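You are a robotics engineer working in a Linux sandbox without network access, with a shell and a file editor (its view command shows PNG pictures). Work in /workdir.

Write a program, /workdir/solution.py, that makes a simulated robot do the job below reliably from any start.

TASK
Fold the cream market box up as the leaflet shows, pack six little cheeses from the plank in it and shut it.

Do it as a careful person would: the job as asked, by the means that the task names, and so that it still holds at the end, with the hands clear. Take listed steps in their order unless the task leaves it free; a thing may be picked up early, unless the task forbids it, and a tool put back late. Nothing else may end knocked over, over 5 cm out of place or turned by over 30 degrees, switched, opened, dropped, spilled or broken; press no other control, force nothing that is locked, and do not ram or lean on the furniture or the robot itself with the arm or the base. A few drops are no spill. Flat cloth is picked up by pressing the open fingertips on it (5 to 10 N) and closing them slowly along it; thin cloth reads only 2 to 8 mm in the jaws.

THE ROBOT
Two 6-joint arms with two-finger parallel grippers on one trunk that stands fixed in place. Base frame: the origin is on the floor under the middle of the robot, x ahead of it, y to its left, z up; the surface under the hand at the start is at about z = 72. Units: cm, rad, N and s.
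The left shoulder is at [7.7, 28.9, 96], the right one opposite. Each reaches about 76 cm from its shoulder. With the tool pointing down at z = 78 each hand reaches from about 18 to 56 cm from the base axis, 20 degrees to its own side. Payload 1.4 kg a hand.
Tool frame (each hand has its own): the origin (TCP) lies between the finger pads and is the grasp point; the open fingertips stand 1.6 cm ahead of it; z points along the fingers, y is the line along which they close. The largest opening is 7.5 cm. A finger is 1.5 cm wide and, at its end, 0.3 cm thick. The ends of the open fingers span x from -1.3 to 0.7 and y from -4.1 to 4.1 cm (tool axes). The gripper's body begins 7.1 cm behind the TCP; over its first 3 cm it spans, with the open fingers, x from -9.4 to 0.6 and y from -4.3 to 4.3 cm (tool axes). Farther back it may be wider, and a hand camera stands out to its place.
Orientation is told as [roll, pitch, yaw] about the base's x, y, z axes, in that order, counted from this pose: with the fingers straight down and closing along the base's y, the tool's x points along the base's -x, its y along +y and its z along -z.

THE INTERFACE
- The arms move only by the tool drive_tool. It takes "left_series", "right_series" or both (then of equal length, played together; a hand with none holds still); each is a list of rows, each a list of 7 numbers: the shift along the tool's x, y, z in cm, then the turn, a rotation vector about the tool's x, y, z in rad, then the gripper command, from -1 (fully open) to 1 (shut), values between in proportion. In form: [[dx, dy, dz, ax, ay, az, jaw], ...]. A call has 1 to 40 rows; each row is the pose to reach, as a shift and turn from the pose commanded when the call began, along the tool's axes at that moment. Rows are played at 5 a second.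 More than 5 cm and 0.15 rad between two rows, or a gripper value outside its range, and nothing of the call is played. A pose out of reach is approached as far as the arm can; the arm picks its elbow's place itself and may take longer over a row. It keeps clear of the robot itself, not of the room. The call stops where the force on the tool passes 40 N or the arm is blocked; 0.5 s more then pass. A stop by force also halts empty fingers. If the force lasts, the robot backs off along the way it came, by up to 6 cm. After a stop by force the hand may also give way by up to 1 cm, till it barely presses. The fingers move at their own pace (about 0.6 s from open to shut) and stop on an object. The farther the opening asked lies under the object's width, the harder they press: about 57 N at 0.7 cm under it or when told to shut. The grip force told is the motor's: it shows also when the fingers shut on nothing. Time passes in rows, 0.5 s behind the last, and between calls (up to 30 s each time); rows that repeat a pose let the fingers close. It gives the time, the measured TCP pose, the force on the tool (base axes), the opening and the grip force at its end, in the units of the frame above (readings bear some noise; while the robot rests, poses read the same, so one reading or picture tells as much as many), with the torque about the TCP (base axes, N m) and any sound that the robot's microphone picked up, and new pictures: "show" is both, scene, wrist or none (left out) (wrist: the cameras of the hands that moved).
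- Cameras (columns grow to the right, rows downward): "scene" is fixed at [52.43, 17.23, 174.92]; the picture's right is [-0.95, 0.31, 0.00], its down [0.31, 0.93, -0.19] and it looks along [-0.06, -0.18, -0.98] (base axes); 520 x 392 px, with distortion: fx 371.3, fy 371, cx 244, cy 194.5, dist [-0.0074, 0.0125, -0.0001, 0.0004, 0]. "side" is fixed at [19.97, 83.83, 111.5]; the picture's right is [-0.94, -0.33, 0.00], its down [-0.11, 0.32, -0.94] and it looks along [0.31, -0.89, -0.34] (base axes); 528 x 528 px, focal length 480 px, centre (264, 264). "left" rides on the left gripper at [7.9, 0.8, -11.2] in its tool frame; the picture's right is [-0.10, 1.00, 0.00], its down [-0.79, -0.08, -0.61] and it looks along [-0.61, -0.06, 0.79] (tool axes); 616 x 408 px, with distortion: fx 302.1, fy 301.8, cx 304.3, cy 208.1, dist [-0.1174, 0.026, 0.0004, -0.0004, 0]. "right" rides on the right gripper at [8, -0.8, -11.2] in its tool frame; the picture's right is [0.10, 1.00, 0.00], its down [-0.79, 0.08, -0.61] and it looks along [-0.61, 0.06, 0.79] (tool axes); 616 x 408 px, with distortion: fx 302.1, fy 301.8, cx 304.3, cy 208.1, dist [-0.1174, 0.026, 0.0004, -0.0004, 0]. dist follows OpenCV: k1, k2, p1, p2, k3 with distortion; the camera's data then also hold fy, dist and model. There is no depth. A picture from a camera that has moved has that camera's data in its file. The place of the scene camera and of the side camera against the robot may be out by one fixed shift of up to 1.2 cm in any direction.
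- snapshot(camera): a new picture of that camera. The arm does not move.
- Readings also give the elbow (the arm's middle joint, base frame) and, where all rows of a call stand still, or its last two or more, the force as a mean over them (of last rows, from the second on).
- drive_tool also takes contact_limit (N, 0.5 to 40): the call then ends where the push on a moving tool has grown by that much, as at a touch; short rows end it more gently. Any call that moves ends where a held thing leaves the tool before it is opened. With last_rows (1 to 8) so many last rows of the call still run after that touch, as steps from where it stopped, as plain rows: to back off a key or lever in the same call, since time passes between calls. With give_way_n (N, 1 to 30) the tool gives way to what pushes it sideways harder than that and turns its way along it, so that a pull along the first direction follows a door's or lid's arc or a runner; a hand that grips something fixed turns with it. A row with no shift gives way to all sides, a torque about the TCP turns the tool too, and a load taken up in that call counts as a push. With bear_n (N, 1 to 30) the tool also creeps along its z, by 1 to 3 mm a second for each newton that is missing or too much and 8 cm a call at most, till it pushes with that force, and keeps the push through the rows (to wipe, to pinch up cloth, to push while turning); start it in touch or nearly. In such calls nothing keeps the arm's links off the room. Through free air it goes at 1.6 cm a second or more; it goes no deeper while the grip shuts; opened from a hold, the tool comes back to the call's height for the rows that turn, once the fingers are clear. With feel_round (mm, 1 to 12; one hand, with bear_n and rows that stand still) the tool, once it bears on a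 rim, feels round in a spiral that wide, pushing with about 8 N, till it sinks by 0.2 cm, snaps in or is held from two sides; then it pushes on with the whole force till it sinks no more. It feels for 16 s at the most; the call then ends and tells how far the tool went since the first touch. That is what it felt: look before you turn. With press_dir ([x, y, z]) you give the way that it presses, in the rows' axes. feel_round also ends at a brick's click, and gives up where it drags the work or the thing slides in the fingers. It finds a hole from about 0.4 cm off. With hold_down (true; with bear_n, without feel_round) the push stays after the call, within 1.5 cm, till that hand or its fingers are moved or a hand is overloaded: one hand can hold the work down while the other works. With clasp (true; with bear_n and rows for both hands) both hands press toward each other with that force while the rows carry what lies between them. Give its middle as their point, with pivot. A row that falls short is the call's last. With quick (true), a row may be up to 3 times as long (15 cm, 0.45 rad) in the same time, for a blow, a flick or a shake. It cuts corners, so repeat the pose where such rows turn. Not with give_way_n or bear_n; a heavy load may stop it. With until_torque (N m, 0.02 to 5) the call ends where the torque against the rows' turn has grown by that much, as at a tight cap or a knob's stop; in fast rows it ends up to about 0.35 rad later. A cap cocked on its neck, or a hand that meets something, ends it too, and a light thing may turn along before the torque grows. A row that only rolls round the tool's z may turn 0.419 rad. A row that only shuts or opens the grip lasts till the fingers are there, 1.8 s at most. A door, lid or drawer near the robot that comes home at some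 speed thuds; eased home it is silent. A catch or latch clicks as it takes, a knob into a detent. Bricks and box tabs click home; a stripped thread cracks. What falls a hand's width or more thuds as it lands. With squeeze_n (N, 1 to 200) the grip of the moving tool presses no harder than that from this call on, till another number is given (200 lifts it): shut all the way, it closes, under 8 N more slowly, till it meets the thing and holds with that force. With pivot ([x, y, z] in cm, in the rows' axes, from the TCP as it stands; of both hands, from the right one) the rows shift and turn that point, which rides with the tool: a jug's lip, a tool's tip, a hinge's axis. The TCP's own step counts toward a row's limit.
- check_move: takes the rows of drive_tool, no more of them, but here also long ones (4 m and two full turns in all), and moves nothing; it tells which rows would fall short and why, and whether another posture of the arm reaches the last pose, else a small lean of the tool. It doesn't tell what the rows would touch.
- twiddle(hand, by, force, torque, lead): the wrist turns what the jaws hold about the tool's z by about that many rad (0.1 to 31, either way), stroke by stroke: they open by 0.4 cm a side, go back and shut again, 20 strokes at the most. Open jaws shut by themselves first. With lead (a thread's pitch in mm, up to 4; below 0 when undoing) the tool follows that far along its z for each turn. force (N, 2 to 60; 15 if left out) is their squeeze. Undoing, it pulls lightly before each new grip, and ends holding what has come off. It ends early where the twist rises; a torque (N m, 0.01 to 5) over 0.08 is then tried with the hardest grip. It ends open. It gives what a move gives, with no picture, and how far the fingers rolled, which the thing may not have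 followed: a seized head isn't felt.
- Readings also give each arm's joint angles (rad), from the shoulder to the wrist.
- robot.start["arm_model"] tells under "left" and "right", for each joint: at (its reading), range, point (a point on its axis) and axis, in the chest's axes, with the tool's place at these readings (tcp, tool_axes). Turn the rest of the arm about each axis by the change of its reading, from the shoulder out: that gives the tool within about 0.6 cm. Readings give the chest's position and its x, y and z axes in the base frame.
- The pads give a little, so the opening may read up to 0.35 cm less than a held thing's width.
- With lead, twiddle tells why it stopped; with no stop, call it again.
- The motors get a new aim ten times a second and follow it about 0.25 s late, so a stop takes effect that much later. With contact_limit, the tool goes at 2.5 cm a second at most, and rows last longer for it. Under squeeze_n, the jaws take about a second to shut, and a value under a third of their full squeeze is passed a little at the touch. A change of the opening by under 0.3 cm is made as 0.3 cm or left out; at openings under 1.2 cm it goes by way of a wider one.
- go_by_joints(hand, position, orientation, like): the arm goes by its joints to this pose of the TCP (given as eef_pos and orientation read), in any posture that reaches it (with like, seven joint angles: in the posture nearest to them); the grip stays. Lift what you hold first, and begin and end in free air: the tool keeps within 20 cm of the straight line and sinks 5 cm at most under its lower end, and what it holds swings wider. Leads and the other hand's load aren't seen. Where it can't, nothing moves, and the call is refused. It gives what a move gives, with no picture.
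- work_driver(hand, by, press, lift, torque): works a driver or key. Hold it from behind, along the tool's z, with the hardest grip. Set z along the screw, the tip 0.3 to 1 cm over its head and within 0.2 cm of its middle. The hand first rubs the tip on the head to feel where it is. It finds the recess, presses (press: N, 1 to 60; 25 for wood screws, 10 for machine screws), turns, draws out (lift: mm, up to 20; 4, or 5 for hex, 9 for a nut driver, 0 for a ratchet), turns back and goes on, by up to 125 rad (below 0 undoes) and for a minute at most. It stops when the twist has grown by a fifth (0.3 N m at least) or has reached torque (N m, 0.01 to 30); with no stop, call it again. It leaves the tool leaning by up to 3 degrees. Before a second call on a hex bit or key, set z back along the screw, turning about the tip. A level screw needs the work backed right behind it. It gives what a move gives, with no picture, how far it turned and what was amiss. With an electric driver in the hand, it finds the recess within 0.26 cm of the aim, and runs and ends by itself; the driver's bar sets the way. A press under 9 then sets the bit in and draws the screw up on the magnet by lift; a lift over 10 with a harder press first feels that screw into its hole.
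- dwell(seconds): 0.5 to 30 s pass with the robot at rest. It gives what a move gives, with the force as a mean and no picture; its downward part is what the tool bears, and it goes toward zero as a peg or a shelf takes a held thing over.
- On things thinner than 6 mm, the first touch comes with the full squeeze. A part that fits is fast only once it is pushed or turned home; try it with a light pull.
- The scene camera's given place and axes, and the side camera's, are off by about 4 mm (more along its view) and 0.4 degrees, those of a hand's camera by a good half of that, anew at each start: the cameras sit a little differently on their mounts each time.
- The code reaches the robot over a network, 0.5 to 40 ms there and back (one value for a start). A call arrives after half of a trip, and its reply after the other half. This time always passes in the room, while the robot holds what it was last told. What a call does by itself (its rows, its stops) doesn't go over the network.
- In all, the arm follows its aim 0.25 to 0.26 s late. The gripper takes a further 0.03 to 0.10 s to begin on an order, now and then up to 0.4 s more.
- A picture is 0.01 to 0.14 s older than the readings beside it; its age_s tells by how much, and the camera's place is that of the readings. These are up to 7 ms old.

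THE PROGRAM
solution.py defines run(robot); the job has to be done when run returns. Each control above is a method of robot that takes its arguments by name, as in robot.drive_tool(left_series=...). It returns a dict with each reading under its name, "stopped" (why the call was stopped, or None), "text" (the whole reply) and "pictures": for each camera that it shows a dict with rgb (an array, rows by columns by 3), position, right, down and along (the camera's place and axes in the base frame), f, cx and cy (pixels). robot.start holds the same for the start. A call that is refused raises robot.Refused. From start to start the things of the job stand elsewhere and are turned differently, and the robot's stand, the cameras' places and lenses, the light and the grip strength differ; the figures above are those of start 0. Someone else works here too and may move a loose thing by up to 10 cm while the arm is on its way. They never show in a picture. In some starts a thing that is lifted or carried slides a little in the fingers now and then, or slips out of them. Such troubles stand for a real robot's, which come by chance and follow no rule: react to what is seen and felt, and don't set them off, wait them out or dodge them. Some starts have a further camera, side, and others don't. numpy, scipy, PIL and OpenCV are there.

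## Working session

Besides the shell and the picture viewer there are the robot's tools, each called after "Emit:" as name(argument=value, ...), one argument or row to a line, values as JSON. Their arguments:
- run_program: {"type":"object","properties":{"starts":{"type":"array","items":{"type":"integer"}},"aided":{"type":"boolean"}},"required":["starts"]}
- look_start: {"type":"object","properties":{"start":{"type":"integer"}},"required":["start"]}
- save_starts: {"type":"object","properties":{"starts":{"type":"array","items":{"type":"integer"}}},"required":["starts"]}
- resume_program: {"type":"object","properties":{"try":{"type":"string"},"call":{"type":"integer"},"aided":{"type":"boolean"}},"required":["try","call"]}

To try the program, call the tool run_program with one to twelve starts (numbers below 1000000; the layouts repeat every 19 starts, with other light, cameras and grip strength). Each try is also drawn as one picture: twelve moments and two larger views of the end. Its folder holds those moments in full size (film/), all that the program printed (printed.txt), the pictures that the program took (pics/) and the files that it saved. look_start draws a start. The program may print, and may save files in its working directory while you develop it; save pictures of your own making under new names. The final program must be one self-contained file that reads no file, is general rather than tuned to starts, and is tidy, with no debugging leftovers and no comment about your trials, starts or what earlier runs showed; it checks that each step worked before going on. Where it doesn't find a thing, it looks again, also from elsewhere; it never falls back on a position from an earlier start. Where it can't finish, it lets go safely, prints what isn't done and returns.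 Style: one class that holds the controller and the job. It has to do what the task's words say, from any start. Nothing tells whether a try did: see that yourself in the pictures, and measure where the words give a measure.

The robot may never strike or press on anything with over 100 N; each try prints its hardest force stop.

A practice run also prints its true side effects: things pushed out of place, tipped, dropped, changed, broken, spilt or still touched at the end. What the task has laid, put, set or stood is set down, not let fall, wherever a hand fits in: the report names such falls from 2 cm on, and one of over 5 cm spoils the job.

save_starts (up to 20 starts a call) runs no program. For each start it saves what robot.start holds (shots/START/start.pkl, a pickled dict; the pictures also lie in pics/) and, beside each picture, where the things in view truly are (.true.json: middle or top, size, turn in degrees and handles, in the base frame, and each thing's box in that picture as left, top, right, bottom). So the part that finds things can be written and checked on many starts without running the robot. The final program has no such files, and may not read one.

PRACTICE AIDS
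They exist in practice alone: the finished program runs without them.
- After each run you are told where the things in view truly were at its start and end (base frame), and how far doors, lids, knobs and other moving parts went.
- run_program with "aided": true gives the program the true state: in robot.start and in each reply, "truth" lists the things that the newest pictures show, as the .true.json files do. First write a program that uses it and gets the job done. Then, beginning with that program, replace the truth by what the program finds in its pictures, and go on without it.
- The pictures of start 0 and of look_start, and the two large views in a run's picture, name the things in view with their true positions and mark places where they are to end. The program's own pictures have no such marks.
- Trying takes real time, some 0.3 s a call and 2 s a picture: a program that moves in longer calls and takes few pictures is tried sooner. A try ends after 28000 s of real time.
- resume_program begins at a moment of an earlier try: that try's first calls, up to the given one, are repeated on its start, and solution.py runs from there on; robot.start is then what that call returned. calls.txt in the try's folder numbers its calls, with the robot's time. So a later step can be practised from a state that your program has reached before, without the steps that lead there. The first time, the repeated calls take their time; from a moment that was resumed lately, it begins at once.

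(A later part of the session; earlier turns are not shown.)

```bash
cd /workdir && cat dev.py && cat replay.py && cat lg
```

```text
# ---------------------------------------------------------------- development only
import pickle, glob, copy, os
np.set_printoptions(precision=2,suppress=True,linewidth=200)
LOG=open('log.txt','w')
def log(*a): print(*a,file=LOG,flush=True)
def f1(v): return '('+' '.join('%.1f'%x for x in v)+')'
def short(k): return ''.join(x[0] for x in k.split()).upper()
class Halt(Exception): pass
KNOWN={0:dict(left=[0.07,-0.64,1.02,-0.59,-0.67,-1.93],right=[-0.16,2.25,-3.37,4.19,2.87,-2.42]),5:dict(left=[0.52,-0.25,0.41,0.07,1.08,0.11],right=[0.07,0.76,-0.67,1.7,2.53,2.69])}
class Dev(BoxPacker):
    strict=False; hide=()
    def __init__(s,robot,resume=None,known=None):
        s.n=0; s.states={}; s.true={}; s.tag=''; s.tips={h:TIP for h in HANDS}; s.shots=[]; s.tbox=None; s.seen={}
        s.mock='mock' in robot.start
        if resume:
            run,call=resume; s.robot=robot
            s.states={k:v for k,v in pickle.load(open(glob.glob('/workdir/runs/%03d_*/state.pkl'%run)[0],'rb')).items() if k<=call}
            s.__dict__.update(copy.deepcopy(s.states[call])); s.n=call; s.mock='mock' in robot.start
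            s.reply=robot.setpose(s.reply) if s.mock else robot.start
        else:
            super().__init__(robot)
            if known is not None:
                known=5 if abs(robot.start['pictures']['scene']['f']-417)<1 else 0
                for h in HANDS: s.offsets[h]=np.radians(KNOWN[known][h]); s.resync(h)
        s.note()
    def save(s):
        d={k:v for k,v in s.__dict__.items() if k not in('robot','states','reply','shots')}
        d['reply']={k:v for k,v in s.reply.items() if k not in('pictures','text','arm_model','truth')}
        s.states[s.n]=copy.deepcopy(d)
    def finish(s):
        pickle.dump(s.states,open('state.pkl','wb')); pickle.dump(s.shots,open('shots.pkl','wb'))
    def note(s,reply=None):
        t=(reply or s.reply).get('truth'); s.seen={}; s.cheeses_true=[]
        for x in (t['things'] if isinstance(t,dict) else t) if t else []:
            if x['name']=='cream market box': s.tbox=x
            if x['name']=='little cheese': s.cheeses_true.append(x)
            if 'now' in x: s.seen[x['name'][17:]]=x['now']
        s.true.update(s.seen)
    def truth(s):
        if s.mock and s.n>3: return
        s.origin=np.array([*s.tbox['centre'][:2],TABLE]); s.yaw=s.tbox['yaw']+90
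        s.angles.update(s.seen)
    def call(s,control,**a):
        super().call(control,**a); s.n+=1; s.note()
    def snap(s,*cams):
        for c in cams:
            r=s.robot.snapshot(camera=c); s.n+=1; s.note(r); s.keep(r); s.save()
    def keep(s,r=None):
        s.shots.append(dict(n=s.n,pictures=(r or s.reply)['pictures'],reply={k:v for k,v in s.reply.items() if k not in('pictures','text')},true=dict(s.true),seen=dict(s.seen),box=s.tbox,angles=dict(s.angles),origin=s.origin.copy(),yaw=s.yaw))
    def status(s):
        if not s.tbox or s.mock: return ''
        return ' B%s%+.0f/%d '%(f1(s.to_box(s.tbox['centre'])[:2]),s.tbox['yaw']+90-s.yaw,s.tbox['tilt'])+' '.join('%s=%.0f'%(short(k),v) for k,v in s.seen.items() if abs(v)>1.4 and short(k) not in s.hide)
    def wait(s,t):
        s.call('dwell',seconds=t); s.save()
    def move(s,left=None,right=None,tag='',**k):
        ok=super().move(left,right,**k); t=''
        for h,w in zip(HANDS,(left,right)):
            if not w: continue
            p=s.where(h,w[-1].tip); t+=' %s%s d%s F%s'%(h[0],f1(p),f1(p-w[-1].point),f1(rz(-s.yaw)@s.reply[h+'_force']))
            g=s.reply[h+'_grip_width']
            if abs(g-s.widths[h])>.12: t+=' w%.2f'%g
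        extra=[l for l in s.reply['text'].split('\n') if not l.startswith(('time','left_','right_','chest','truth','stop')) and 'joints allow' not in l and 'picture' not in l]
        log('%d %s'%(s.n,tag)+t+s.status(),s.reply['stopped'] or '',*extra)
        if s.reply.get('pictures'): s.keep()
        s.save()
        if not ok and s.strict and not s.reply['stopped'] and not s.mock: raise Halt
        return ok
    def expect(s,a,d): s.angles.update(a); s.events.append(('expect',a,d))
    def doubt(s,a,b): s.events.append(('doubt',a,b))
    events=[]
    def look(s,*cams):
        P={}; seen={}; ch=[]; cams=cams or ('scene','left','right')
        for c in cams:
            r=s.robot.snapshot(camera=c); s.n+=1; s.note(r); P.update(r['pictures']); seen.update(s.seen); ch+=s.cheeses_true
        s.seen=seen; s.cheeses_true=ch; s.keep(dict(pictures=P)); s.shots[-1].update(events=s.events,cheeses=ch); s.events=[]
        log('%d look'%s.n+s.status()); s.truth(); s.save()
    def next_cheese(s):
        if s.mock:
            s.k=getattr(s,'k',-1)+1; return [(x,y,74) for x in(36.8,45,53.2) for y in(-9.3,-17.7)][s.k%6]
        s.move(right=[s.fixed((34,-30,92),DOWN)]); s.look('scene')
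        return sorted(x['centre'] for x in s.cheeses_true if s.to_box(x['centre'])[1]<-11)[0]
"""replay.py RUNDIR [n ...]: runs the estimator over the recorded looks of an aided run; draws the listed ones"""
import sys,time,glob
exec(open('/workdir/lib.py').read())
KNOWN={0:dict(left=[0.07,-0.64,1.02,-0.59,-0.67,-1.93],right=[-0.16,2.25,-3.37,4.19,2.87,-2.42]),5:dict(left=[0.52,-0.25,0.41,0.07,1.08,0.11],right=[0.07,0.76,-0.67,1.7,2.53,2.69])}
def f1(v): return '('+' '.join('%.1f'%x for x in v)+')'
def f2(v): return '('+' '.join('%.2f'%x for x in v)+')'
def short(k): return ''.join(x[0] for x in k.split()).upper()
def draw(c,views,H=330):
    found,change,hits=c.debug; row=[]; k=0
    for v,m in zip(views,found):
        z=2 if v.name in HANDS else 3
        im=cv2.resize(np.clip(v.image,0,255).astype(np.uint8),None,fx=z,fy=z,interpolation=cv2.INTER_CUBIC)
        cs,_=cv2.findContours(cv2.resize(v.hidden,None,fx=z,fy=z,interpolation=0),cv2.RETR_LIST,1); cv2.drawContours(im,cs,-1,(0,160,255),1)
        P=m.pixels+m.normals*(m.motion@change)[:,None]
        for p,h in zip(P,hits[k:]): cv2.circle(im,tuple(np.round((p+.5)*z-.5).astype(int)),3,(0,200,0) if h else (255,0,0),-1)
        k+=len(P)
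        if v.name in HANDS: im=im[::-1,::-1]
        else:
            p=(project(v,c.to_world((5,0,0))[None])[0][0]*z).astype(int); im=np.pad(im,((400,400),(400,400),(0,0)))[p[1]+70:p[1]+730,p[0]+70:p[0]+730]
        row.append(cv2.resize(im,(im.shape[1]*H//im.shape[0],H),interpolation=cv2.INTER_AREA))
    return np.hstack(row)
def save(out):
    W=max(o.shape[1] for o in out); cv2.imwrite('/workdir/tmp/t.png',np.vstack([np.pad(o,((0,0),(0,W-o.shape[1]),(0,0))) for o in out])[...,::-1])
if __name__=='__main__':
    d=glob.glob('/workdir/runs/'+sys.argv[1]+'*')[0]; n=int(d.split('start')[1]); show=list(map(int,sys.argv[2:]))
    c=make(n%19); K=make(n%19); out=[]; last=None
    for h in HANDS: K.offsets[h]=np.radians(KNOWN[n][h])
    for s in pickle.load(open(d+'/shots.pkl','rb')):
        c.reply=K.reply=s['reply']; t0=time.time()
        truth=np.array([*s['box']['centre'][:2],s['box']['yaw']+90]); K.origin[:2]=truth[:2]; K.yaw=truth[2]
        if last is not None:
            c.origin[:2]+=s['origin'][:2]-last[:2]; c.yaw+=s['yaw']-last[2]
        last=truth
        for e in s['events']: getattr(c,e[0])(*e[1:])
        if s['n']>24: c.doubt(.3,1); c.spread[3:17,3:17]+=np.eye(14)*np.radians(1.5)**2
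        views=[c.prepare(k,p) for k,p in s['pictures'].items()]
        if s['n']<3: print('search',c.search(views[0],16,np.arange(-45,46,3)))
        elif s['n']<24: c.sight_fingertips(views[0]); c.aim(views[0])
        q=c.fit(views)
        print(s['n'],'%.2f/%d %.1fs'%(q,len(c.debug[2]),time.time()-t0),'box',f2(np.r_[c.origin[:2],c.yaw]-truth),*[h[0]+f2(c.where(h)-K.where(h)) for h in HANDS if K.where(h)[2]<14 or list(s['pictures'])==[h]],
              *['%s=%.0f%+.0f'%(short(k),v,c.angles[k]-v) for k,v in s['seen'].items() if abs(c.angles[k]-v)>2.5])
        if s['n'] in show: out.append(draw(c,views))
    print({h:np.degrees(c.offsets[h]) for h in HANDS},c.mounts); print([(h[0],f1(m),round(x)) for h,m,x in c.debug_tips])
    if out: save(out)
#!/bin/bash
d=$(ls -d /workdir/runs/* | tail -1); echo $d; cut -c1-${1:-230} $d/log.txt; tail -n 5 $d/printed.txt 2>/dev/null
```

View /workdir/tmp/t.png

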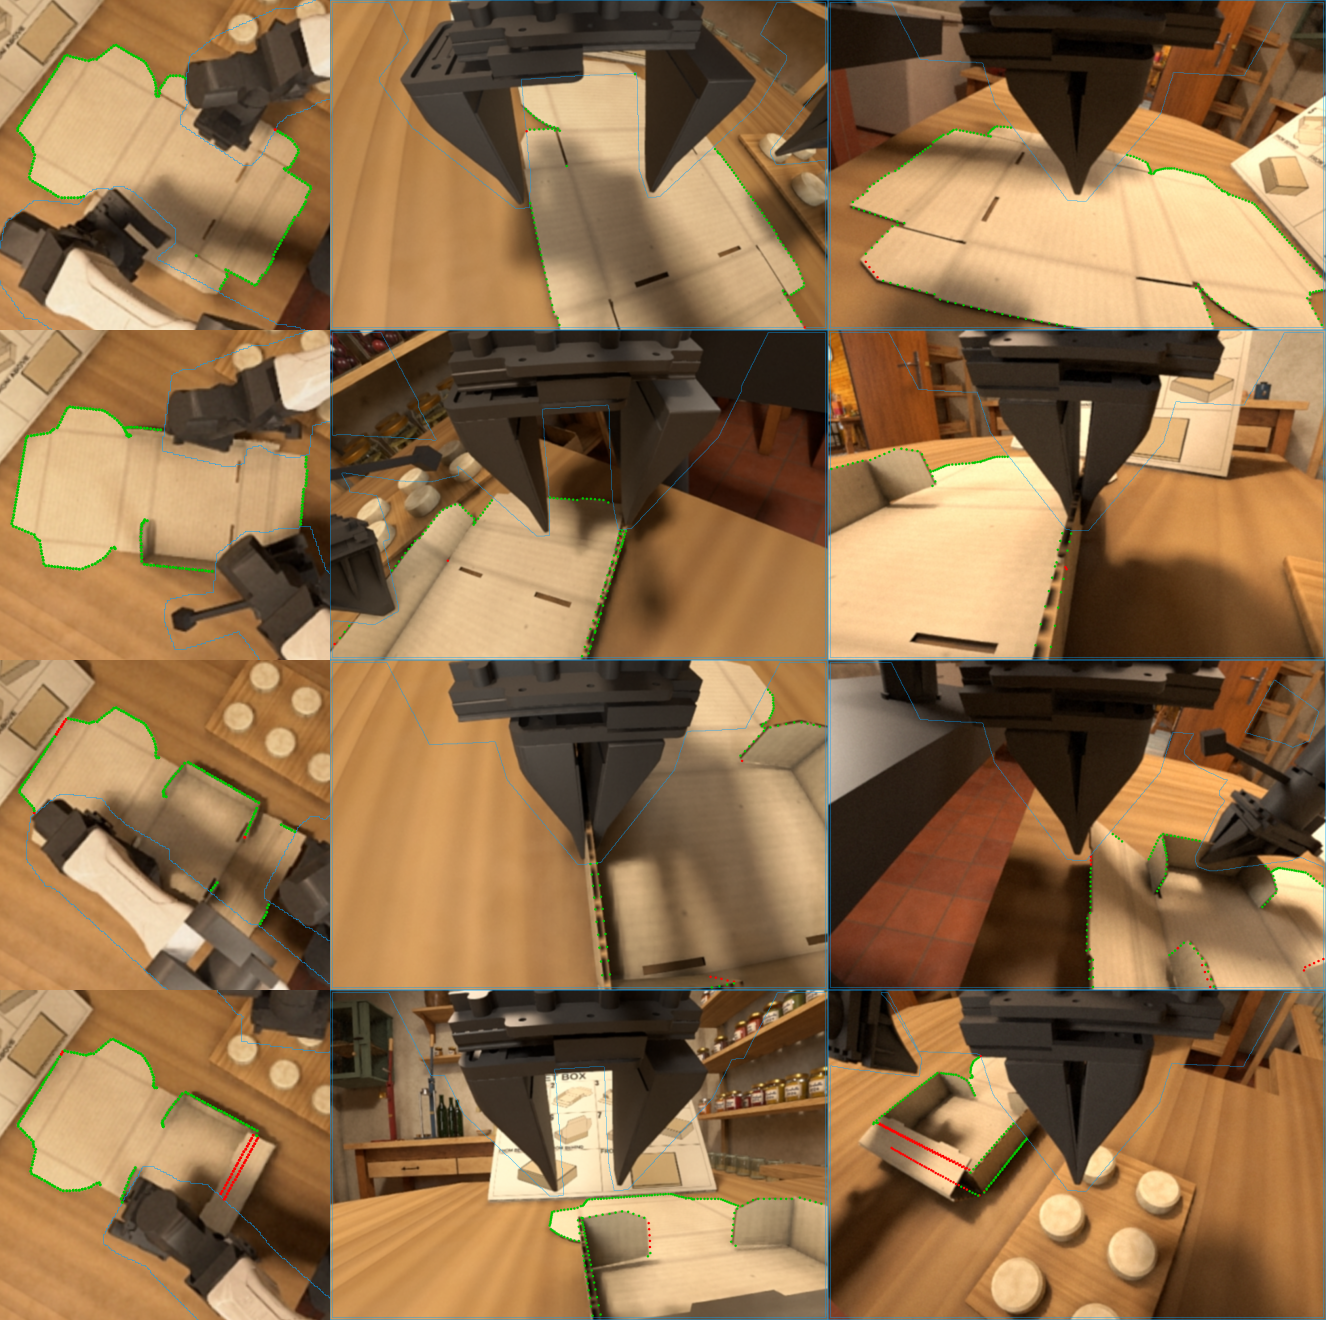

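```bash
cd /workdir && cat lib.py dry.py clear.py && ls runs/063_start5 | head -20 && cut -c1-200 runs/063_start5/log.txt | head -170
```

```text
import os,pickle,types
_d=os.getcwd(); os.chdir('/workdir/tmp')
exec(''.join(open('/workdir/'+f).read() for f in('p_head.py','p_motion.py','p_vision.py','p_job.py') if os.path.exists('/workdir/'+f)))
os.chdir(_d); np.set_printoptions(precision=2,suppress=True,linewidth=200)
def make(n=0):
    r=types.SimpleNamespace(start=pickle.load(open(f'/workdir/shots/{n}/start.pkl','rb'))); return BoxPacker(r)
def margin(c,h,ways,full=False):
    """smallest joint margin in degrees (negative: out of reach)"""
    arm=c.arms[h]; rng=arm['range'].copy(); wide=rng+np.array([-.7,.7]); wide[2,0]=.03; arm['range']=wide; worst=(999,)
    for w in ways:
        R=rz(c.yaw)@w.turn; p=c.to_world(w.point)-R@np.array(w.tip)
        s=arm['points'][0]; q=np.array([.5,.9,1.1,1.3,1.57,0]); best=None
        for q0 in(-.6,0,.6):
            q[0]=q0; qq,e=c.inverse(h,p,R,q.copy()); m=np.degrees(np.minimum(qq-rng[:,0],rng[:,1]-qq)); m[2]=np.degrees(rng[2,1]-qq[2]) if qq[2]>.1 else -1
            v=(m.min() if e<.1 else -90,int(m.argmin()),qq)
            if best is None or v[0]>best[0]: best=v
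            if v[0]>0: break
        if best[0]<worst[0]: worst=best
    arm['range']=rng
    return worst if full else '%4.0f:%d'%worst[:2]
"""dry run of solution.py on ideal arms: catches crashes and rows out of reach"""
import sys,pickle,json,runpy,os,numpy as np
sys.path.insert(0,'/workdir')
from kin import *
n=int(sys.argv[1]) if len(sys.argv)>1 else 0
LIM=float(sys.argv[2]) if len(sys.argv)>2 else 3
exec(open('/workdir/clear.py').read())
def where():
    import traceback
    f=[x for x in traceback.extract_stack() if x.filename.endswith('solution.py') and x.name not in('move','call','act','run','body','job')]
    return '/'.join(x.name for x in f)+':%d'%f[-1].lineno
OUT={}
def say(key,worst,*a):
    if key not in OUT or worst<OUT[key][0]: OUT[key]=(worst,' '.join(map(str,a)))
class K:
    def forward(s,h,q): return ARM[h].fk(q,True)
class Robot:
    class Refused(Exception): pass
    def __init__(s):
        s.start=pickle.load(open(f'/workdir/shots/{n}/start.pkl','rb')); s.start['truth']=json.load(open(f'/workdir/shots/{n}/pics/000_scene.true.json'))['things']
        s.start['mock']=1; s.d=dict(s.start); s.k=0; s.sync(); s.d['truth']=None
    def sync(s):
        s.P={h:(np.array(s.d[h+'_eef_pos']),rpy(*s.d[h+'_orientation'])) for h in ARM}; s.q={h:np.array(s.d[h+'_joint angles'])[[0,1,3,4,5,6]] for h in ARM}
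    def drive_tool(s,**k):
        s.sq=k.get('squeeze_n',getattr(s,'sq',0)); s.k+=1; s.d=dict(s.d); tr={h:[(s.q[h],s.d[h+'_grip_width'])] for h in ARM}
        for h in ARM:
            rows=k.get(h+'_series')
            if not rows: continue
            assert len(rows)<=40; p0,Q=s.P[h]; bad=0; prev=np.zeros(7); near=99
            for i,r in enumerate(rows):
                r=np.array(r)
                if np.linalg.norm(r[:3]-prev[:3])>5 or (Rot.from_rotvec(prev[3:6]).inv()*Rot.from_rotvec(r[3:6])).magnitude()>.15: say(where()+' long',0,s.k,h,i)
                prev=r; p,R=p0+Q@r[:3],Q@Rot.from_rotvec(r[3:6]).as_matrix(); s.q[h],e=ARM[h].ik(p,R,s.q[h] if s.q[h][2]>.25 else np.r_[s.q[h][0],.9,1.1,1.2,s.q[h][4:]])
                tr[h].append((s.q[h],(1-r[6])*3.75))
                if e>bad: bad=e; at=(i,p.round(1),s.q[h].round(2))
            if bad>.1: say(where()+' short',-bad,s.k,h,'by %.1f'%bad,*at)
            s.P[h]=(p,R); s.d[h+'_eef_pos']=list(p); s.d[h+'_orientation']=list(Rot.from_matrix(R@R0).as_euler('xyz')); s.d[h+'_grip_width']=max(4.9 if s.sq==5 else .23,(1-rows[-1][6])*3.75)
            s.d[h+'_joint angles']=list(np.insert(s.q[h],2,0))
        N=max(map(len,tr.values())); W={}
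        for i in range(1,N):
            S={h:spheres(K(),h,*tr[h][min(i,len(tr[h])-1)]) for h in ARM}
            for h in ARM:
                if len(tr[h])>1:
                    g,a=body_gap(*S[h]); W[h]=min(W.get(h,(99,)),(round(g,1),NAMES[a],i))
                    q=tr[h][i][0]; m=np.degrees(np.minimum(q-ARM[h].rng[:,0],ARM[h].rng[:,1]-q)); m[2]-=12; W[h+' joint']=min(W.get(h+' joint',(99,)),(round(m.min()/3,1),'j%d'%m.argmin(),i))
                    X,kk=S[h]; z=X[:,2]-72-np.array([-9,1,2.5,1.5,3.5,4,4,4])[kk]; W[h+' table']=min(W.get(h+' table',(99,)),(round(z.min()+2,1),NAMES[kk[z.argmin()]],i))
            g,a,b=arm_gap(*S['left'],*S['right']); W['arms']=min(W.get('arms',(99,)),(round(g-1,1),NAMES[a]+'-'+NAMES[b],i))
        t=' '.join('%s %.1f %s @%d;'%(h,*w) for h,w in W.items() if w[0]<LIM)
        if t: say(where(),min(w[0] for w in W.values()),s.k,t)
        s.d['pictures']={}; s.d['text']=''; return s.d
    def setpose(s,reply):
        s.d.update(reply); s.sync(); return s.d
    def dwell(s,**k): s.k+=1; return s.d
    def snapshot(s,camera): s.k+=1; return {'pictures':{},'text':''}
os.makedirs('/workdir/tmp/dry',exist_ok=True); os.chdir('/workdir/tmp/dry')
import warnings; warnings.simplefilter('ignore')
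try: runpy.run_path('/workdir/solution.py')['run'](Robot()); print('dry ok')
finally:
    for k,v in list(OUT.items())[:32]: print(k,v[1])
# sphere model of the robot's self-collision guard (planning aid only)
NAMES='tip flank rail cam cyl motor wrist fore'.split()
def spheres(c,h,q,w=7.5,mo=3.):
    p,R,P,A=c.forward(h,q); s=1 if h=='left' else -1
    T=[((0,w/2,.5),0),((0,-w/2,.5),0),((-7.5,3.5,-8),1),((-7.5,-3.5,-8),1),((-3,0,-4),0),((-1,4,-9),2),((-1,-4,-9),2),((8.5,.8*s,-11.7),3),((4,.4*s,-13.5),3),((-4.5,0,-12),4),((-4.5,0,-17),4)]
    X=[p+R@np.array(t) for t,_ in T]+[P[4],P[4]-mo*A[4],P[3]]+[P[3]+(P[2]-P[3])*f for f in(.2,.4,.6,.8)]
    return np.array(X),np.array([k for _,k in T]+[5,5,6,7,7,7,7])
def body_gap(X,k):
    r=np.array([0,0,-1,0,.1,1.7,3.1,2.8])
    dx=np.maximum(X[:,0]-20.8,0); dz=np.maximum(np.maximum(80.5-X[:,2],X[:,2]-90.3),0)
    d=np.where((dx>0)|(dz>0),np.hypot(dx,dz),X[:,0]-20.8)-r[k]
    return d.min(),k[d.argmin()]
RAD=np.array([1.8,1.9,1,1.3,2.6,3.7,5,4.3])
def arm_gap(X,k,Y,l,par=None):
    par=RAD if par is None else par
    d=np.linalg.norm(X[:,None]-Y[None],axis=2)-par[k][:,None]-par[l][None]; i,j=np.unravel_index(d.argmin(),d.shape)
    return d[i,j],k[i],l[j]
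calls.txt
film
film.png
log.txt
pics
printed.txt
shots.pkl
solution.py
state.pkl
1  l(35.9 42.1 22.0) d(-0.1 0.1 -0.0) F(2.2 0.4 0.5) r(36.0 -42.1 22.2) d(-0.0 -0.1 0.2) F(-0.4 0.7 0.1) B(45.1 16.6)-1/0  
2 look B(45.1 16.6)-1/0 
3  l(-13.1 1.2 22.9) d(0.1 0.0 -0.1) F(0.9 0.6 0.8) B(0.0 0.0)+0/0  
4 look B(0.0 0.0)+0/0 
5  l(-12.7 -16.8 18.0) d(0.1 0.1 -0.0) F(0.4 -0.3 0.1) B(0.0 0.0)+0/0  
6 look B(0.0 0.0)+0/0 
7  l(9.0 -6.5 19.1) d(-0.1 -0.1 0.1) F(-4.7 0.0 -0.1) B(0.0 0.0)+0/0  
8 look B(0.0 0.0)+0/0 
9  l(6.9 -1.4 12.9) d(-0.0 0.1 -0.1) F(-1.7 1.6 0.3) B(0.0 0.0)+0/0  
10 look B(0.0 0.0)+0/0 
11  l(-8.2 12.3 20.1) d(0.1 0.1 0.1) F(0.5 -1.9 0.8) B(0.0 0.0)+0/0  
12 look B(0.0 0.0)+0/0 
13  l(-9.5 25.2 22.0) d(0.0 -0.1 0.0) F(-2.3 -1.0 0.0) B(0.0 0.0)+0/0  
14  r(-8.6 -21.8 21.0) d(0.1 -0.0 -0.0) F(1.3 0.7 1.4) B(0.0 0.0)+0/0  
15 look B(0.0 0.0)+0/0 
16  r(-11.8 -21.9 15.8) d(-0.1 -0.0 -0.2) F(0.8 0.6 -0.1) B(0.0 0.0)+0/0  
17 look B(0.0 0.0)+0/0 
18  r(1.0 -9.4 13.2) d(-0.0 0.2 0.2) F(-0.8 -1.8 -0.9) B(0.0 0.0)+0/0  
19 look B(0.0 0.0)+0/0 
20  r(-1.3 4.3 13.5) d(-0.1 -0.1 -0.5) F(0.3 0.4 -0.6) B(0.0 0.0)+0/0  
21 look B(0.0 0.0)+0/0 
22  r(-13.0 -11.7 18.6) d(-0.1 0.1 -0.4) F(0.1 -0.1 -0.1) B(0.0 0.0)+0/0  
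23 look B(0.0 0.0)+0/0 
24  r(-8.0 -58.6 21.7) d(0.1 0.1 -0.3) F(-1.6 0.9 -0.1) B(0.0 0.0)+0/0  
25  l(-0.1 16.0 8.1) d(-0.1 0.2 0.1) F(-1.1 0.6 0.1) r(-0.1 -10.8 8.1) d(-0.1 -0.2 0.1) F(0.5 -0.2 0.1) B(0.0 0.0)+0/0  
28 look B(0.0 0.0)+0/0 
29 pin l(0.2 15.7 1.9) d(0.2 0.2 0.4) F(-0.1 -0.4 0.5) r(-0.7 -10.9 0.2) d(-0.7 -0.3 -0.3) F(-1.4 -2.6 13.2) B(0.0 0.0)+0/0  
30 edge l(0.2 14.1 0.0) d(0.2 -0.4 0.0) F(-0.9 6.4 2.7) B(0.0 0.0)+0/0  
31 prise l(0.2 12.3 3.5) d(0.2 1.3 -0.2) F(-1.6 3.3 0.6) B(0.0 -0.2)+0/11 RS=11 LS=3 BW=3 
32  l(0.2 11.4 3.6) d(0.2 0.8 -0.4) F(-1.3 1.7 -0.2) B(0.2 -0.3)+0/10 LS=4 RS=10 FW=2 BW=2 
33 pinch l(0.2 11.1 3.9) d(0.2 0.6 -0.1) F(-0.3 3.0 0.5) w0.23 B(0.2 -0.2)+0/8 LS=27 RS=8 FW=2 BW=2 
34 tip l(0.3 4.0 16.2) d(0.3 1.0 -0.0) F(-4.5 3.6 -0.1) w0.23 B(0.4 -3.0)-1/46 LS=32 RS=45 BW=14 
36  l(0.4 9.3 9.6) d(0.4 0.6 0.2) F(-0.6 1.3 2.7) w0.23 B(0.3 -0.8)-1/24 LS=29 RS=24 BW=6 
37  r(-2.0 -19.8 12.9) d(-0.0 0.2 -0.1) F(-1.1 -0.8 -0.2) B(0.2 -1.0)-1/24 LS=28 RS=24 BW=4 
38 lay l(0.5 9.4 2.0) d(0.5 -0.7 1.1) F(-0.8 1.5 6.0) w0.23 B(0.3 -1.3)-1/0 LS=65 RS=24 
39 carry l(0.5 9.6 2.1) d(0.5 -0.6 0.5) F(1.5 -1.0 0.2) w0.23 B(0.4 -1.2)-1/0 LS=67 RS=23 
40 over l(1.3 7.9 1.6) d(1.3 -0.7 1.3) F(0.2 0.9 6.3) w0.25 B(1.7 0.2)+3/0 LS=140 LFE=-4 LBE=-4 
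42 back l(1.5 10.1 2.3) d(1.5 0.4 1.1) F(-1.4 0.5 4.1) w0.23 B(1.9 0.4)+2/0 LS=89 RS=23 
43  r(-1.0 -17.5 7.4) d(-0.0 0.0 0.4) F(-0.9 -0.0 1.5) B(0.2 0.0)+0/0 LS=89 RS=23 
46 look B(0.2 0.0)+0/0 LS=89 RS=23
47 scoop r(0.1 -11.3 1.0) d(0.1 -0.9 -0.4) F(0.8 -0.9 -1.8) B(0.0 0.3)+0/0 RS=28 LS=89 
48 pinch r(0.5 -10.5 2.1) d(0.5 -0.1 0.7) F(-1.0 -2.2 0.7) w0.22 B(0.3 0.6)+1/0 LS=90 RS=58 
49 leave l(-0.2 10.2 9.0) d(-0.0 0.0 -0.3) F(0.2 -0.0 0.0) B(0.3 0.6)+1/0 RS=58 LS=84 
50  l(-6.0 22.9 22.1) d(0.1 -0.0 0.1) F(-0.3 0.4 -0.8) B(0.3 0.7)+1/0 RS=58 
51 carry r(0.8 -10.0 2.1) d(0.8 0.3 0.5) F(0.3 1.6 0.4) w0.22 B(0.5 1.3)+0/0 RS=58 
52 over r(0.9 -7.8 2.0) d(0.9 0.8 1.6) F(-2.4 -1.9 4.2) w0.24 B(1.1 -0.3)-1/0 RS=139 RFE=-3 RBE=-3 LS=83 
54 back r(1.1 -9.9 2.7) d(1.1 -0.2 1.4) F(0.4 0.1 5.0) w0.22 B(1.1 -0.3)-0/0 RS=89 
55 carry r(0.8 -9.3 2.7) d(0.8 0.4 1.1) F(-4.1 -1.9 3.8) w0.22 B(0.5 0.7)+1/0 RS=87 
56  l(9.7 10.3 8.5) d(-0.3 0.3 0.0) F(0.3 0.2 -0.5) B(-0.2 0.3)+1/0 RS=87 LS=83 
59 look B(-0.2 0.3)+1/0 RS=87 LS=83
60 at l(10.2 10.0 2.7) d(0.2 0.1 0.2) F(-0.4 0.6 0.2) B(0.0 0.0)+0/0 RS=87 LS=83 
61 pinch l(10.1 10.5 2.4) d(0.1 0.0 0.1) F(2.7 0.2 0.2) w0.46 B(0.0 0.0)+0/0 RS=87 LS=72 
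62 over l(3.9 8.3 3.0) d(-0.4 -0.1 -0.0) F(-1.1 -0.8 0.8) w0.23 B(0.1 -0.0)+0/0 RS=87 LBE=139 LS=72 
64 back l(6.3 7.2 3.4) d(-0.2 -0.1 0.1) F(-0.6 -0.6 -0.3) w0.23 B(0.1 -0.0)+0/0 RS=87 LBE=96 LS=72 
65 off l(6.3 8.9 8.8) d(-0.2 0.0 -0.3) F(0.5 -0.2 -0.1) B(0.1 -0.0)+0/0 RS=87 LBE=83 LS=72 
66 carry r(0.7 -9.2 2.6) d(0.7 0.5 1.0) F(-3.1 -0.7 0.8) w0.22 B(0.5 0.9)+1/0 RS=87 LS=72 LBE=83 
67  l(-10.2 10.3 8.3) d(-0.2 0.0 -0.1) F(-1.2 0.6 -0.5) B(0.2 0.1)-0/0 RS=87 LS=72 
70 look B(0.2 0.1)-0/0 RS=87 LS=72
71 at l(-10.0 10.4 2.6) d(0.0 -0.0 0.2) F(0.0 0.9 1.8) B(0.0 0.0)+0/0 RS=87 LS=72 
72 pinch l(-9.7 9.7 2.8) d(-0.0 0.5 -0.1) F(-1.4 0.4 0.2) w0.23 B(0.0 0.0)+1/0 RS=87 LFE=24 LS=69 
73 over l(-4.8 8.8 3.1) d(-0.5 0.4 0.0) F(-0.3 0.5 -0.8) w0.23 B(0.1 -0.2)+0/0 RS=87 LFE=140 LS=73 LBE=83 
75 back l(-6.7 7.8 3.3) d(-0.1 0.4 -0.0) F(0.3 1.2 1.3) w0.23 B(0.1 -0.2)+0/0 RS=87 LFE=97 LS=73 
76 off l(-6.6 8.9 8.8) d(-0.1 0.0 -0.3) F(-0.4 -0.7 -0.3) B(0.1 -0.2)+0/0 RS=87 LFE=83 LS=73 
77 carry r(1.5 -8.9 2.8) d(1.5 0.8 1.2) F(2.8 0.9 2.4) w0.22 B(1.5 0.9)+0/0 RS=85 LFE=83 LS=73 LBE=83 
78  l(0.1 10.1 8.6) d(0.1 0.1 0.1) F(-2.6 0.1 -0.1) B(0.1 -0.4)-0/0 RS=86 LS=73 LBE=83 LFE=83 
81 look B(0.1 -0.4)-0/0 RS=86 LS=73 LBE=83 LFE=83
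82 at l(0.2 10.0 1.8) d(0.2 -0.0 0.3) F(0.0 0.0 -0.1) B(0.0 0.0)+0/0 LS=73 RS=86 LBE=83 LFE=83 
83 pinch l(0.2 10.2 1.6) d(0.2 0.1 0.1) F(0.0 0.6 -0.2) w0.20 B(0.0 0.0)+0/0 LS=73 RS=86 LBE=83 LFE=83 
84  l(0.1 9.7 1.7) d(0.1 0.0 0.1) F(-2.6 0.5 0.1) w0.20 B(-0.1 0.0)+0/0 LS=88 RS=86 LBE=83 LFE=83 
85 leave r(-0.2 -10.0 9.3) d(-0.1 -0.1 -0.4) F(-0.7 -1.4 -0.3) B(0.0 0.0)+0/0 LS=88 LBE=83 RS=83 LFE=83 
86 carry l(0.1 9.6 1.7) d(0.1 -0.1 0.2) F(-4.2 -0.8 0.8) w0.20 B(0.0 -0.2)+1/0 LS=88 LBE=83 LFE=83 RS=83 
87  r(-9.8 -10.1 8.7) d(0.2 -0.1 0.2) F(0.1 -0.5 0.3) B(-0.1 -0.1)+0/0 LS=88 LBE=83 LFE=83 RS=83 
90 look B(-0.1 -0.1)+0/0 LS=88 LBE=83 LFE=83 RS=83
91 at r(-9.9 -9.9 2.8) d(0.1 0.1 0.4) F(1.0 -0.1 0.1) B(0.0 0.0)+0/0 LS=88 LBE=83 LFE=83 RS=83 
92 pinch r(-10.0 -9.8 2.5) d(-0.1 -0.1 -0.2) F(-1.9 -1.2 -0.2) w0.22 B(0.0 0.0)+0/0 LS=88 RFE=14 LBE=83 LFE=83 RS=68 
93 over r(-4.8 -8.6 2.9) d(-0.4 -0.2 -0.1) F(1.0 0.6 0.1) w0.23 B(0.0 0.0)+0/0 LS=89 RFE=139 RS=72 LBE=83 LFE=83 
95 back r(-6.7 -7.6 3.2) d(-0.2 -0.2 -0.2) F(0.6 2.3 0.0) w0.23 B(0.1 0.0)+0/0 LS=88 RFE=96 LBE=83 RS=72 LFE=83 
96 off r(-6.7 -8.7 8.7) d(-0.2 0.2 -0.3) F(-0.8 -0.6 -0.5) B(0.1 0.0)+0/0 LS=88 RFE=82 LBE=83 LFE=83 RS=72 
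97 carry l(0.3 9.7 1.7) d(0.3 0.1 0.2) F(3.1 0.2 2.3) w0.20 B(0.2 0.2)+1/0 LS=89 LBE=83 RS=72 LFE=83 RFE=82 
98  r(10.0 -10.2 8.6) d(0.0 0.1 0.2) F(-2.6 -2.6 0.6) B(0.0 0.2)+0/0 LS=89 LBE=83 LFE=83 RS=72 
101 look B(0.0 0.2)+0/0 LS=89 LBE=83 LFE=83 RS=72
102 at r(10.0 -10.3 2.8) d(-0.0 0.2 0.4) F(1.8 1.1 -0.5) B(0.0 0.0)+0/0 LS=89 LBE=83 LFE=83 RS=72 
103 pinch r(9.7 -10.7 1.9) d(-0.3 -0.2 -0.4) F(-1.1 -1.1 0.4) w0.28 B(-0.0 0.1)+0/0 LS=89 LBE=83 LFE=83 RS=68 
104 over r(4.3 -8.4 2.8) d(-0.1 0.0 -0.2) F(1.0 1.5 -0.6) w0.23 B(0.1 0.0)+0/0 LS=89 RBE=139 RS=71 LBE=83 LFE=83 RFE=82 
106 back r(6.3 -7.6 3.3) d(-0.2 -0.2 -0.1) F(-2.4 -1.3 -1.6) w0.23 B(0.0 0.0)+0/1 LS=90 RBE=96 LBE=83 RS=71 LFE=83 RFE=82 
107 off r(6.4 -8.8 8.5) d(-0.1 0.1 -0.5) F(3.4 3.1 -0.8) B(0.0 0.0)+0/0 LS=89 RBE=82 LBE=83 LFE=83 RS=71 RFE=82 
108 carry l(0.5 9.9 1.7) d(0.5 0.2 0.2) F(2.5 -0.3 2.0) w0.20 B(0.3 0.3)+0/0 LS=90 RBE=82 LBE=83 LFE=83 RS=71 
109  r(-0.2 -10.0 8.2) d(-0.2 -0.0 -0.3) F(1.2 2.2 0.5) B(-0.0 -0.0)-0/0 LS=90 LBE=83 RS=71 LFE=83 RBE=82 RFE=82 
112 look B(-0.0 -0.0)-0/0 LS=90 LBE=83 RS=71 LFE=83 RBE=82 RFE=82
113 at r(0.1 -10.0 1.8) d(0.1 0.1 0.3) F(-0.1 -0.1 1.0) B(0.0 0.0)+0/0 LS=90 RS=71 LBE=83 RBE=82 RFE=82 LFE=83 
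114 pinch r(0.0 -10.3 1.6) d(0.0 -0.2 0.1) F(-1.5 -0.4 0.3) w0.20 B(0.0 0.1)+0/0 RS=72 LS=90 LBE=83 RBE=82 RFE=82 LFE=83 
115  r(-0.0 -9.8 1.7) d(-0.0 -0.1 0.2) F(-4.2 -2.9 0.3) w0.20 B(0.0 0.0)+1/0 RS=89 LS=90 LBE=83 RBE=82 RFE=82 LFE=83 
116 pitch l(6.8 9.7 7.3) d(0.1 0.1 0.2) F(-0.8 -0.2 -0.8) w0.20 r(6.7 -9.7 7.4) d(0.0 -0.0 0.3) F(1.7 -0.1 3.3) w0.20 B(8.6 0.1)+0/63 RS=88 LS=90 LBE=83 RBE=82 RFE=87 LFE=88 FW=63 
118 unpitch l(0.2 9.9 1.8) d(0.2 0.2 0.2) F(-0.8 -0.2 0.4) w0.20 r(-0.0 -9.7 1.8) d(-0.0 -0.1 0.3) F(-3.1 -1.0 0.4) w0.20 B(0.1 0.2)+0/0 RS=89 LS=90 LBE=83 RBE=82 RFE=83 LFE=86 FW=31 
119 leave r(-0.1 -9.7 8.3) d(-0.1 -0.0 -0.5) F(-2.1 -1.7 0.3) B(0.1 0.2)+0/0 LS=90 LBE=83 RS=84 LFE=86 RBE=82 RFE=82 FW=31 
120  r(-2.1 -20.1 13.8) d(-0.1 -0.1 -0.2) F(2.3 1.2 0.2) B(0.1 0.2)+0/0 LS=90 LBE=83 LFE=86 FW=31 RS=84 
121 carry l(-0.4 9.8 1.9) d(-0.4 0.1 0.3) F(-4.2 0.4 0.5) w0.20 B(-0.7 0.0)-1/1 LS=90 LBE=83 LFE=85 FW=31 
122  r(-18.1 -3.1 12.3) d(-0.1 -0.1 -0.0) F(-0.7 -2.6 0.9) B(-0.1 0.1)-0/1 LS=90 LBE=83 LFE=85 FW=31 RFE=82 
125 look B(-0.1 0.1)-0/1 LS=90 LBE=83 LFE=85 FW=31 RFE=82
126  r(-17.8 -2.9 3.3) d(0.0 0.1 0.3) F(0.5 -1.6 0.9) B(0.0 0.0)+0/1 LS=90 LBE=83 LFE=85 FW=31 RFE=82 
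127 90 r(-6.7 -3.0 9.0) d(0.6 0.0 0.5) F(0.1 2.0 -0.8) B(0.2 0.0)+0/1 LS=90 IW=5 WT=6 LBE=83 LFE=89 RFE=89 FW=87 RS=82 
128 t70 r(-2.3 -3.2 6.8) d(-0.0 -0.2 0.1) F(-0.5 1.1 3.5) B(0.9 -0.1)+3/0 LS=90 WT=56 IW=14 FW=91 RFE=98 LBE=83 LFE=94 RS=82 
129 t100 r(-3.5 -3.0 4.1) d(-0.6 -0.0 -0.4) F(-3.2 -1.6 4.5) B(0.1 0.0)+1/0 LS=90 WT=95 IW=12 FW=90 RFE=94 LBE=83 LFE=91 RS=90 
130 t145 r(-4.5 -2.8 2.7) d(-0.3 0.2 0.5) F(1.7 3.0 6.7) B(0.0 0.2)+0/0 LS=90 WT=98 IW=42 RFE=92 FW=90 LBE=83 LFE=90 RS=90 
131 low r(-5.7 -2.7 1.8) d(-0.3 0.3 1.1) F(-2.5 -0.5 4.2) B(0.0 0.2)+0/0 LS=90 IW=41 RFE=90 FW=90 WT=97 LBE=83 LFE=90 RS=90 
132 shut r(-6.9 -2.7 1.6) d(-0.1 0.3 0.9) F(-3.0 -2.3 3.7) w0.85 B(0.1 0.3)+0/0 LS=90 IW=110 FW=90 RFE=90 WT=70 LBE=83 LFE=90 RS=88 
133  r(-7.0 -3.0 2.9) d(-0.2 -0.0 -0.6) F(-1.7 -1.8 -0.2) B(0.1 0.3)+0/0 LS=90 RFE=90 WT=70 IW=108 FW=90 LBE=83 LFE=90 RS=88 
134  r(-7.0 -3.0 3.1) d(-0.2 0.0 -0.4) F(0.3 1.4 -0.3) w0.86 B(0.0 0.3)+0/0 LS=90 RFE=90 WT=69 IW=111 FW=90 LBE=83 LFE=90 RS=88 
135 drag r(-6.9 -2.9 3.0) d(-0.1 0.1 0.5) F(-0.7 -0.8 0.6) w0.86 B(0.1 0.3)+0/0 LS=90 RFE=90 WT=70 IW=110 FW=90 LBE=83 LFE=90 RS=88 
136  r(-7.0 -3.3 6.2) d(-0.2 -0.3 -0.8) F(-0.9 0.4 -1.5) B(0.0 0.2)+0/0 LS=89 IW=62 RFE=84 WT=52 FW=52 LBE=83 LFE=87 RS=86 
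137 press r(-6.9 -3.0 7.4) d(-0.1 -0.0 -0.6) F(-2.4 -1.6 -0.1) B(0.0 0.2)+0/0 LS=90 IW=64 WT=53 RFE=85 LBE=83 FW=51 LFE=87 RS=87 
138  r(-7.9 -24.7 15.9) d(0.1 0.3 -0.1) F(1.2 0.9 0.3) B(0.0 0.2)+0/0 LS=90 LBE=83 LFE=87 IW=64 FW=51 WT=53 
139 leave l(0.1 9.8 8.3) d(-0.1 0.0 -0.5) F(-1.4 0.4 -0.7) B(0.0 0.2)+0/0 LS=86 LBE=83 LFE=85 IW=63 WT=53 FW=51 
140  l(2.0 9.7 8.6) d(-0.0 0.0 -0.4) F(0.6 -0.8 0.4) B(0.0 0.2)+0/0 LS=86 LBE=83 LFE=85 IW=63 FW=51 WT=53 
143 look B(0.0 0.2)+0/0 LS=86 LBE=83 LFE=85 IW=63 FW=51 WT=53
144 at l(2.0 9.7 2.0) d(-0.0 -0.0 0.1) F(0.0 0.7 0.2) B(0.0 0.0)+0/0 LS=86 LBE=83 LFE=85 IW=63 FW=51 WT=53 
145 pinch l(2.0 9.8 2.0) d(0.0 0.1 0.1) F(0.1 -0.6 0.4) w0.20 B(-0.0 -0.1)+0/0 LS=86 LBE=83 LFE=85 IW=63 FW=51 WT=53 
146  l(2.0 9.6 2.1) d(0.0 -0.0 0.1) F(-0.2 0.0 0.2) w0.20 B(0.1 -0.0)+0/0 LS=88 LBE=83 LFE=86 IW=63 FW=51 WT=53 
147 pitch l(-10.6 9.6 5.7) d(0.6 -0.1 0.2) F(-2.7 0.1 1.2) w0.20 B(-13.3 -0.2)-1/75 LS=88 LBE=88 LFE=85 BW=70 IW=62 FW=51 WT=52 
149 unpitch l(2.0 9.6 2.1) d(0.0 -0.1 0.2) F(-0.9 -0.6 -0.7) w0.20 B(0.1 -0.2)+0/0 LS=88 LBE=82 LFE=86 BW=32 IW=62 FW=51 WT=52 
150  r(-6.8 -5.2 9.3) d(0.0 -0.2 0.1) F(0.2 -0.1 0.6) B(0.1 -0.2)+0/0 LS=88 LBE=82 RFE=84 IW=62 LFE=86 WT=52 FW=51 RS=84 
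153 look B(0.1 -0.2)+0/0 LS=88 LBE=82 RFE=84 IW=62 LFE=86 WT=52 FW=51 RS=84
154 at r(-6.7 -4.6 5.1) d(0.1 0.4 2.9) F(-2.1 -5.2 10.7) B(0.0 0.2)+0/0 LS=88 RFE=85 IW=62 LBE=82 WT=56 FW=50 RS=87 LFE=86 
155 pinch r(-7.0 -4.4 5.1) d(-0.2 0.6 2.9) F(-2.5 -2.9 8.5) w0.60 B(0.3 0.7)+1/0 LS=89 RFE=84 IW=62 LBE=84 WT=64 FW=30 LFE=84 RS=89 
156 leave l(1.9 10.4 8.9) d(-0.1 0.2 -0.2) F(0.5 0.3 -0.5) B(0.4 1.2)+5/0 RFE=94 IW=70 FW=22 LS=84 WT=57 RS=84 LBE=83 LFE=84 
157  l(-11.1 30.4 21.9) d(0.1 -0.0 -0.1) F(-1.0 -1.2 -1.3) B(0.4 1.1)+5/0 RFE=95 IW=69 FW=23 WT=57 RS=84 LFE=84 RBE=82 LS=84 
158 carry r(-6.5 -4.8 2.1) d(0.3 0.2 0.3) F(0.3 -1.8 0.6) B(3.2 -6.6)-15/0 FW=15 IW=53 WT=42 RFE=82 LFE=83 RS=83 LS=84 RBE=82 
FAILED the right hand has no hold
161 look B(3.3 -6.0)-15/0 FW=15 IW=53 WT=42 RFE=82 LFE=83 RS=83 LS=84 RBE=82
```

```bash
cd /workdir && grep -h -E "left the tool|blocked|force on|out of reach|passed" runs/0[4-6]*/log.txt | cut -c1-260 | sed -E 's/ B\(.*\/[0-9]+ ([A-Z]+=-?[0-9]+ ?)*/ /' | tail -40
```

```text
133 f l(7.1 6.4 13.8) d(-0.1 -0.6 -0.2) F(-0.2 2.5 -1.0) w1.63 stopped in row 3 (left hand): the held thing left the tool; the commanded pose is now the measured one
136 h l(7.2 6.8 13.8) d(-0.3 -0.2 -0.2) F(-0.6 -0.4 0.2) stopped in row 3 (left hand): the held thing left the tool; the commanded pose is now the measured one
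147 carry l(27.3 -3.0 2.5) d(0.7 2.0 0.3) F(1.6 0.1 -0.2) w0.19  left hand out of reach, approached as far as the arm can: row 11 (row 11: the arm can't take that pose from this posture; short by 0.3 cm and 0.017 rad)
148 carry l(28.0 14.5 2.5) d(1.5 19.5 0.3) F(-1.9 0.1 0.4) w0.19  left hand out of reach, approached as far as the arm can: row 1 (row 1: the arm can't take that pose from this posture; short by 0.6 cm and 0.017 rad)
149 up l(27.7 13.5 2.6) d(3.7 18.5 -7.3) F(0.0 0.4 0.3) w0.19  left hand out of reach, approached as far as the arm can: row 2 (row 2: the arm can't take that pose from this posture; short by 0.9 cm and 0.035 rad)
150 off l(24.2 -2.5 8.9) d(-0.2 -0.5 -4.9) F(-0.8 0.1 0.1)  left hand out of reach, approached as far as the arm can: row 13 (row 13: the arm can't take that pose from this posture; short by 1.5 cm and 0.052 rad)
165  r(-1.7 -7.9 11.7) d(-5.6 -15.0 0.7) F(-1.6 0.1 0.7) w1.98 stopped in row 6 (right hand): the held thing left the tool; the commanded pose is now the measured one heard: thud
172 lift r(-7.2 -33.1 10.4) d(-0.1 0.3 -1.6) F(-0.4 -0.0 0.0) w3.08 stopped in row 7 (right hand): the held thing left the tool; the commanded pose is now the measured one
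189  r(-3.2 6.5 10.9) d(-0.2 -0.6 -0.1) F(-1.3 -0.9 -0.1) w4.90  right hand out of reach, approached as far as the arm can: row 16 (row 16: the arm would meet the robot's body; short by 0.3 cm and 0.017 rad)
190 above r(-3.2 6.6 10.7) d(-0.2 -0.5 7.1) F(0.2 -0.8 0.8) w4.90  right hand out of reach, approached as far as the arm can: row 1 (row 1: the arm would meet the robot's body; short by 0.6 cm and 0.0 rad)
191 set r(-3.2 6.6 10.6) d(-0.9 0.3 9.0) F(-0.5 -0.0 0.2) w4.90  right hand out of reach, approached as far as the arm can: row 1 (row 1: the arm would meet the robot's body; short by 0.5 cm and 0.0 rad)
192 off r(-3.1 6.6 10.6) d(-0.1 0.3 -0.4) F(0.3 -0.2 -0.3)  right hand out of reach, approached as far as the arm can: row 1 (row 1: the arm would meet the robot's body; short by 0.9 cm and 0.0 rad)
213 b1 r(-19.8 4.2 18.8) d(-10.3 5.2 11.3) F(0.2 1.0 0.3)  right hand out of reach, approached as far as the arm can: row 14 (row 14: joint 6 at its end (1 is at the shoulder); short by 0.7 cm and 0.017 rad)
215 push r(-15.1 2.8 15.2) d(-9.9 3.8 9.2) F(-1.2 -0.3 4.7)  right hand out of reach, approached as far as the arm can: row 13 (row 13: the arm would meet the robot's body; short by 0.6 cm and 0.035 rad)
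217 d1 l(0.5 2.3 5.5) d(0.2 2.3 -1.2) F(-0.4 -0.9 0.7)  left hand out of reach, approached as far as the arm can: row 2 (row 2: the arm would meet the robot's body; short by 0.8 cm and 0.017 rad)
218 away r(-15.1 2.8 15.2) d(-5.1 14.8 6.2) F(-1.5 -1.3 5.1)  right hand out of reach, approached as far as the arm can: row 1 (row 1: the arm would meet the robot's body; short by 0.8 cm and 0.052 rad)
220 d3 l(0.5 2.3 5.5) d(1.3 2.3 0.3) F(-0.5 0.7 0.4)  left hand out of reach, approached as far as the arm can: row 1 (row 1: the arm would meet the robot's body; short by 0.7 cm and 0.017 rad)
222 up1 l(0.5 2.3 5.5) d(1.0 2.3 -1.8) F(-0.0 0.5 0.0)  left hand out of reach, approached as far as the arm can: row 1 (row 1: the arm would meet the robot's body; short by 0.5 cm and 0.017 rad)
156 lift r(0.8 -26.5 11.0) d(-0.1 0.1 -1.0) F(-1.2 -0.7 0.6) w2.13 stopped in row 8 (right hand): the held thing left the tool; the commanded pose is now the measured one
```

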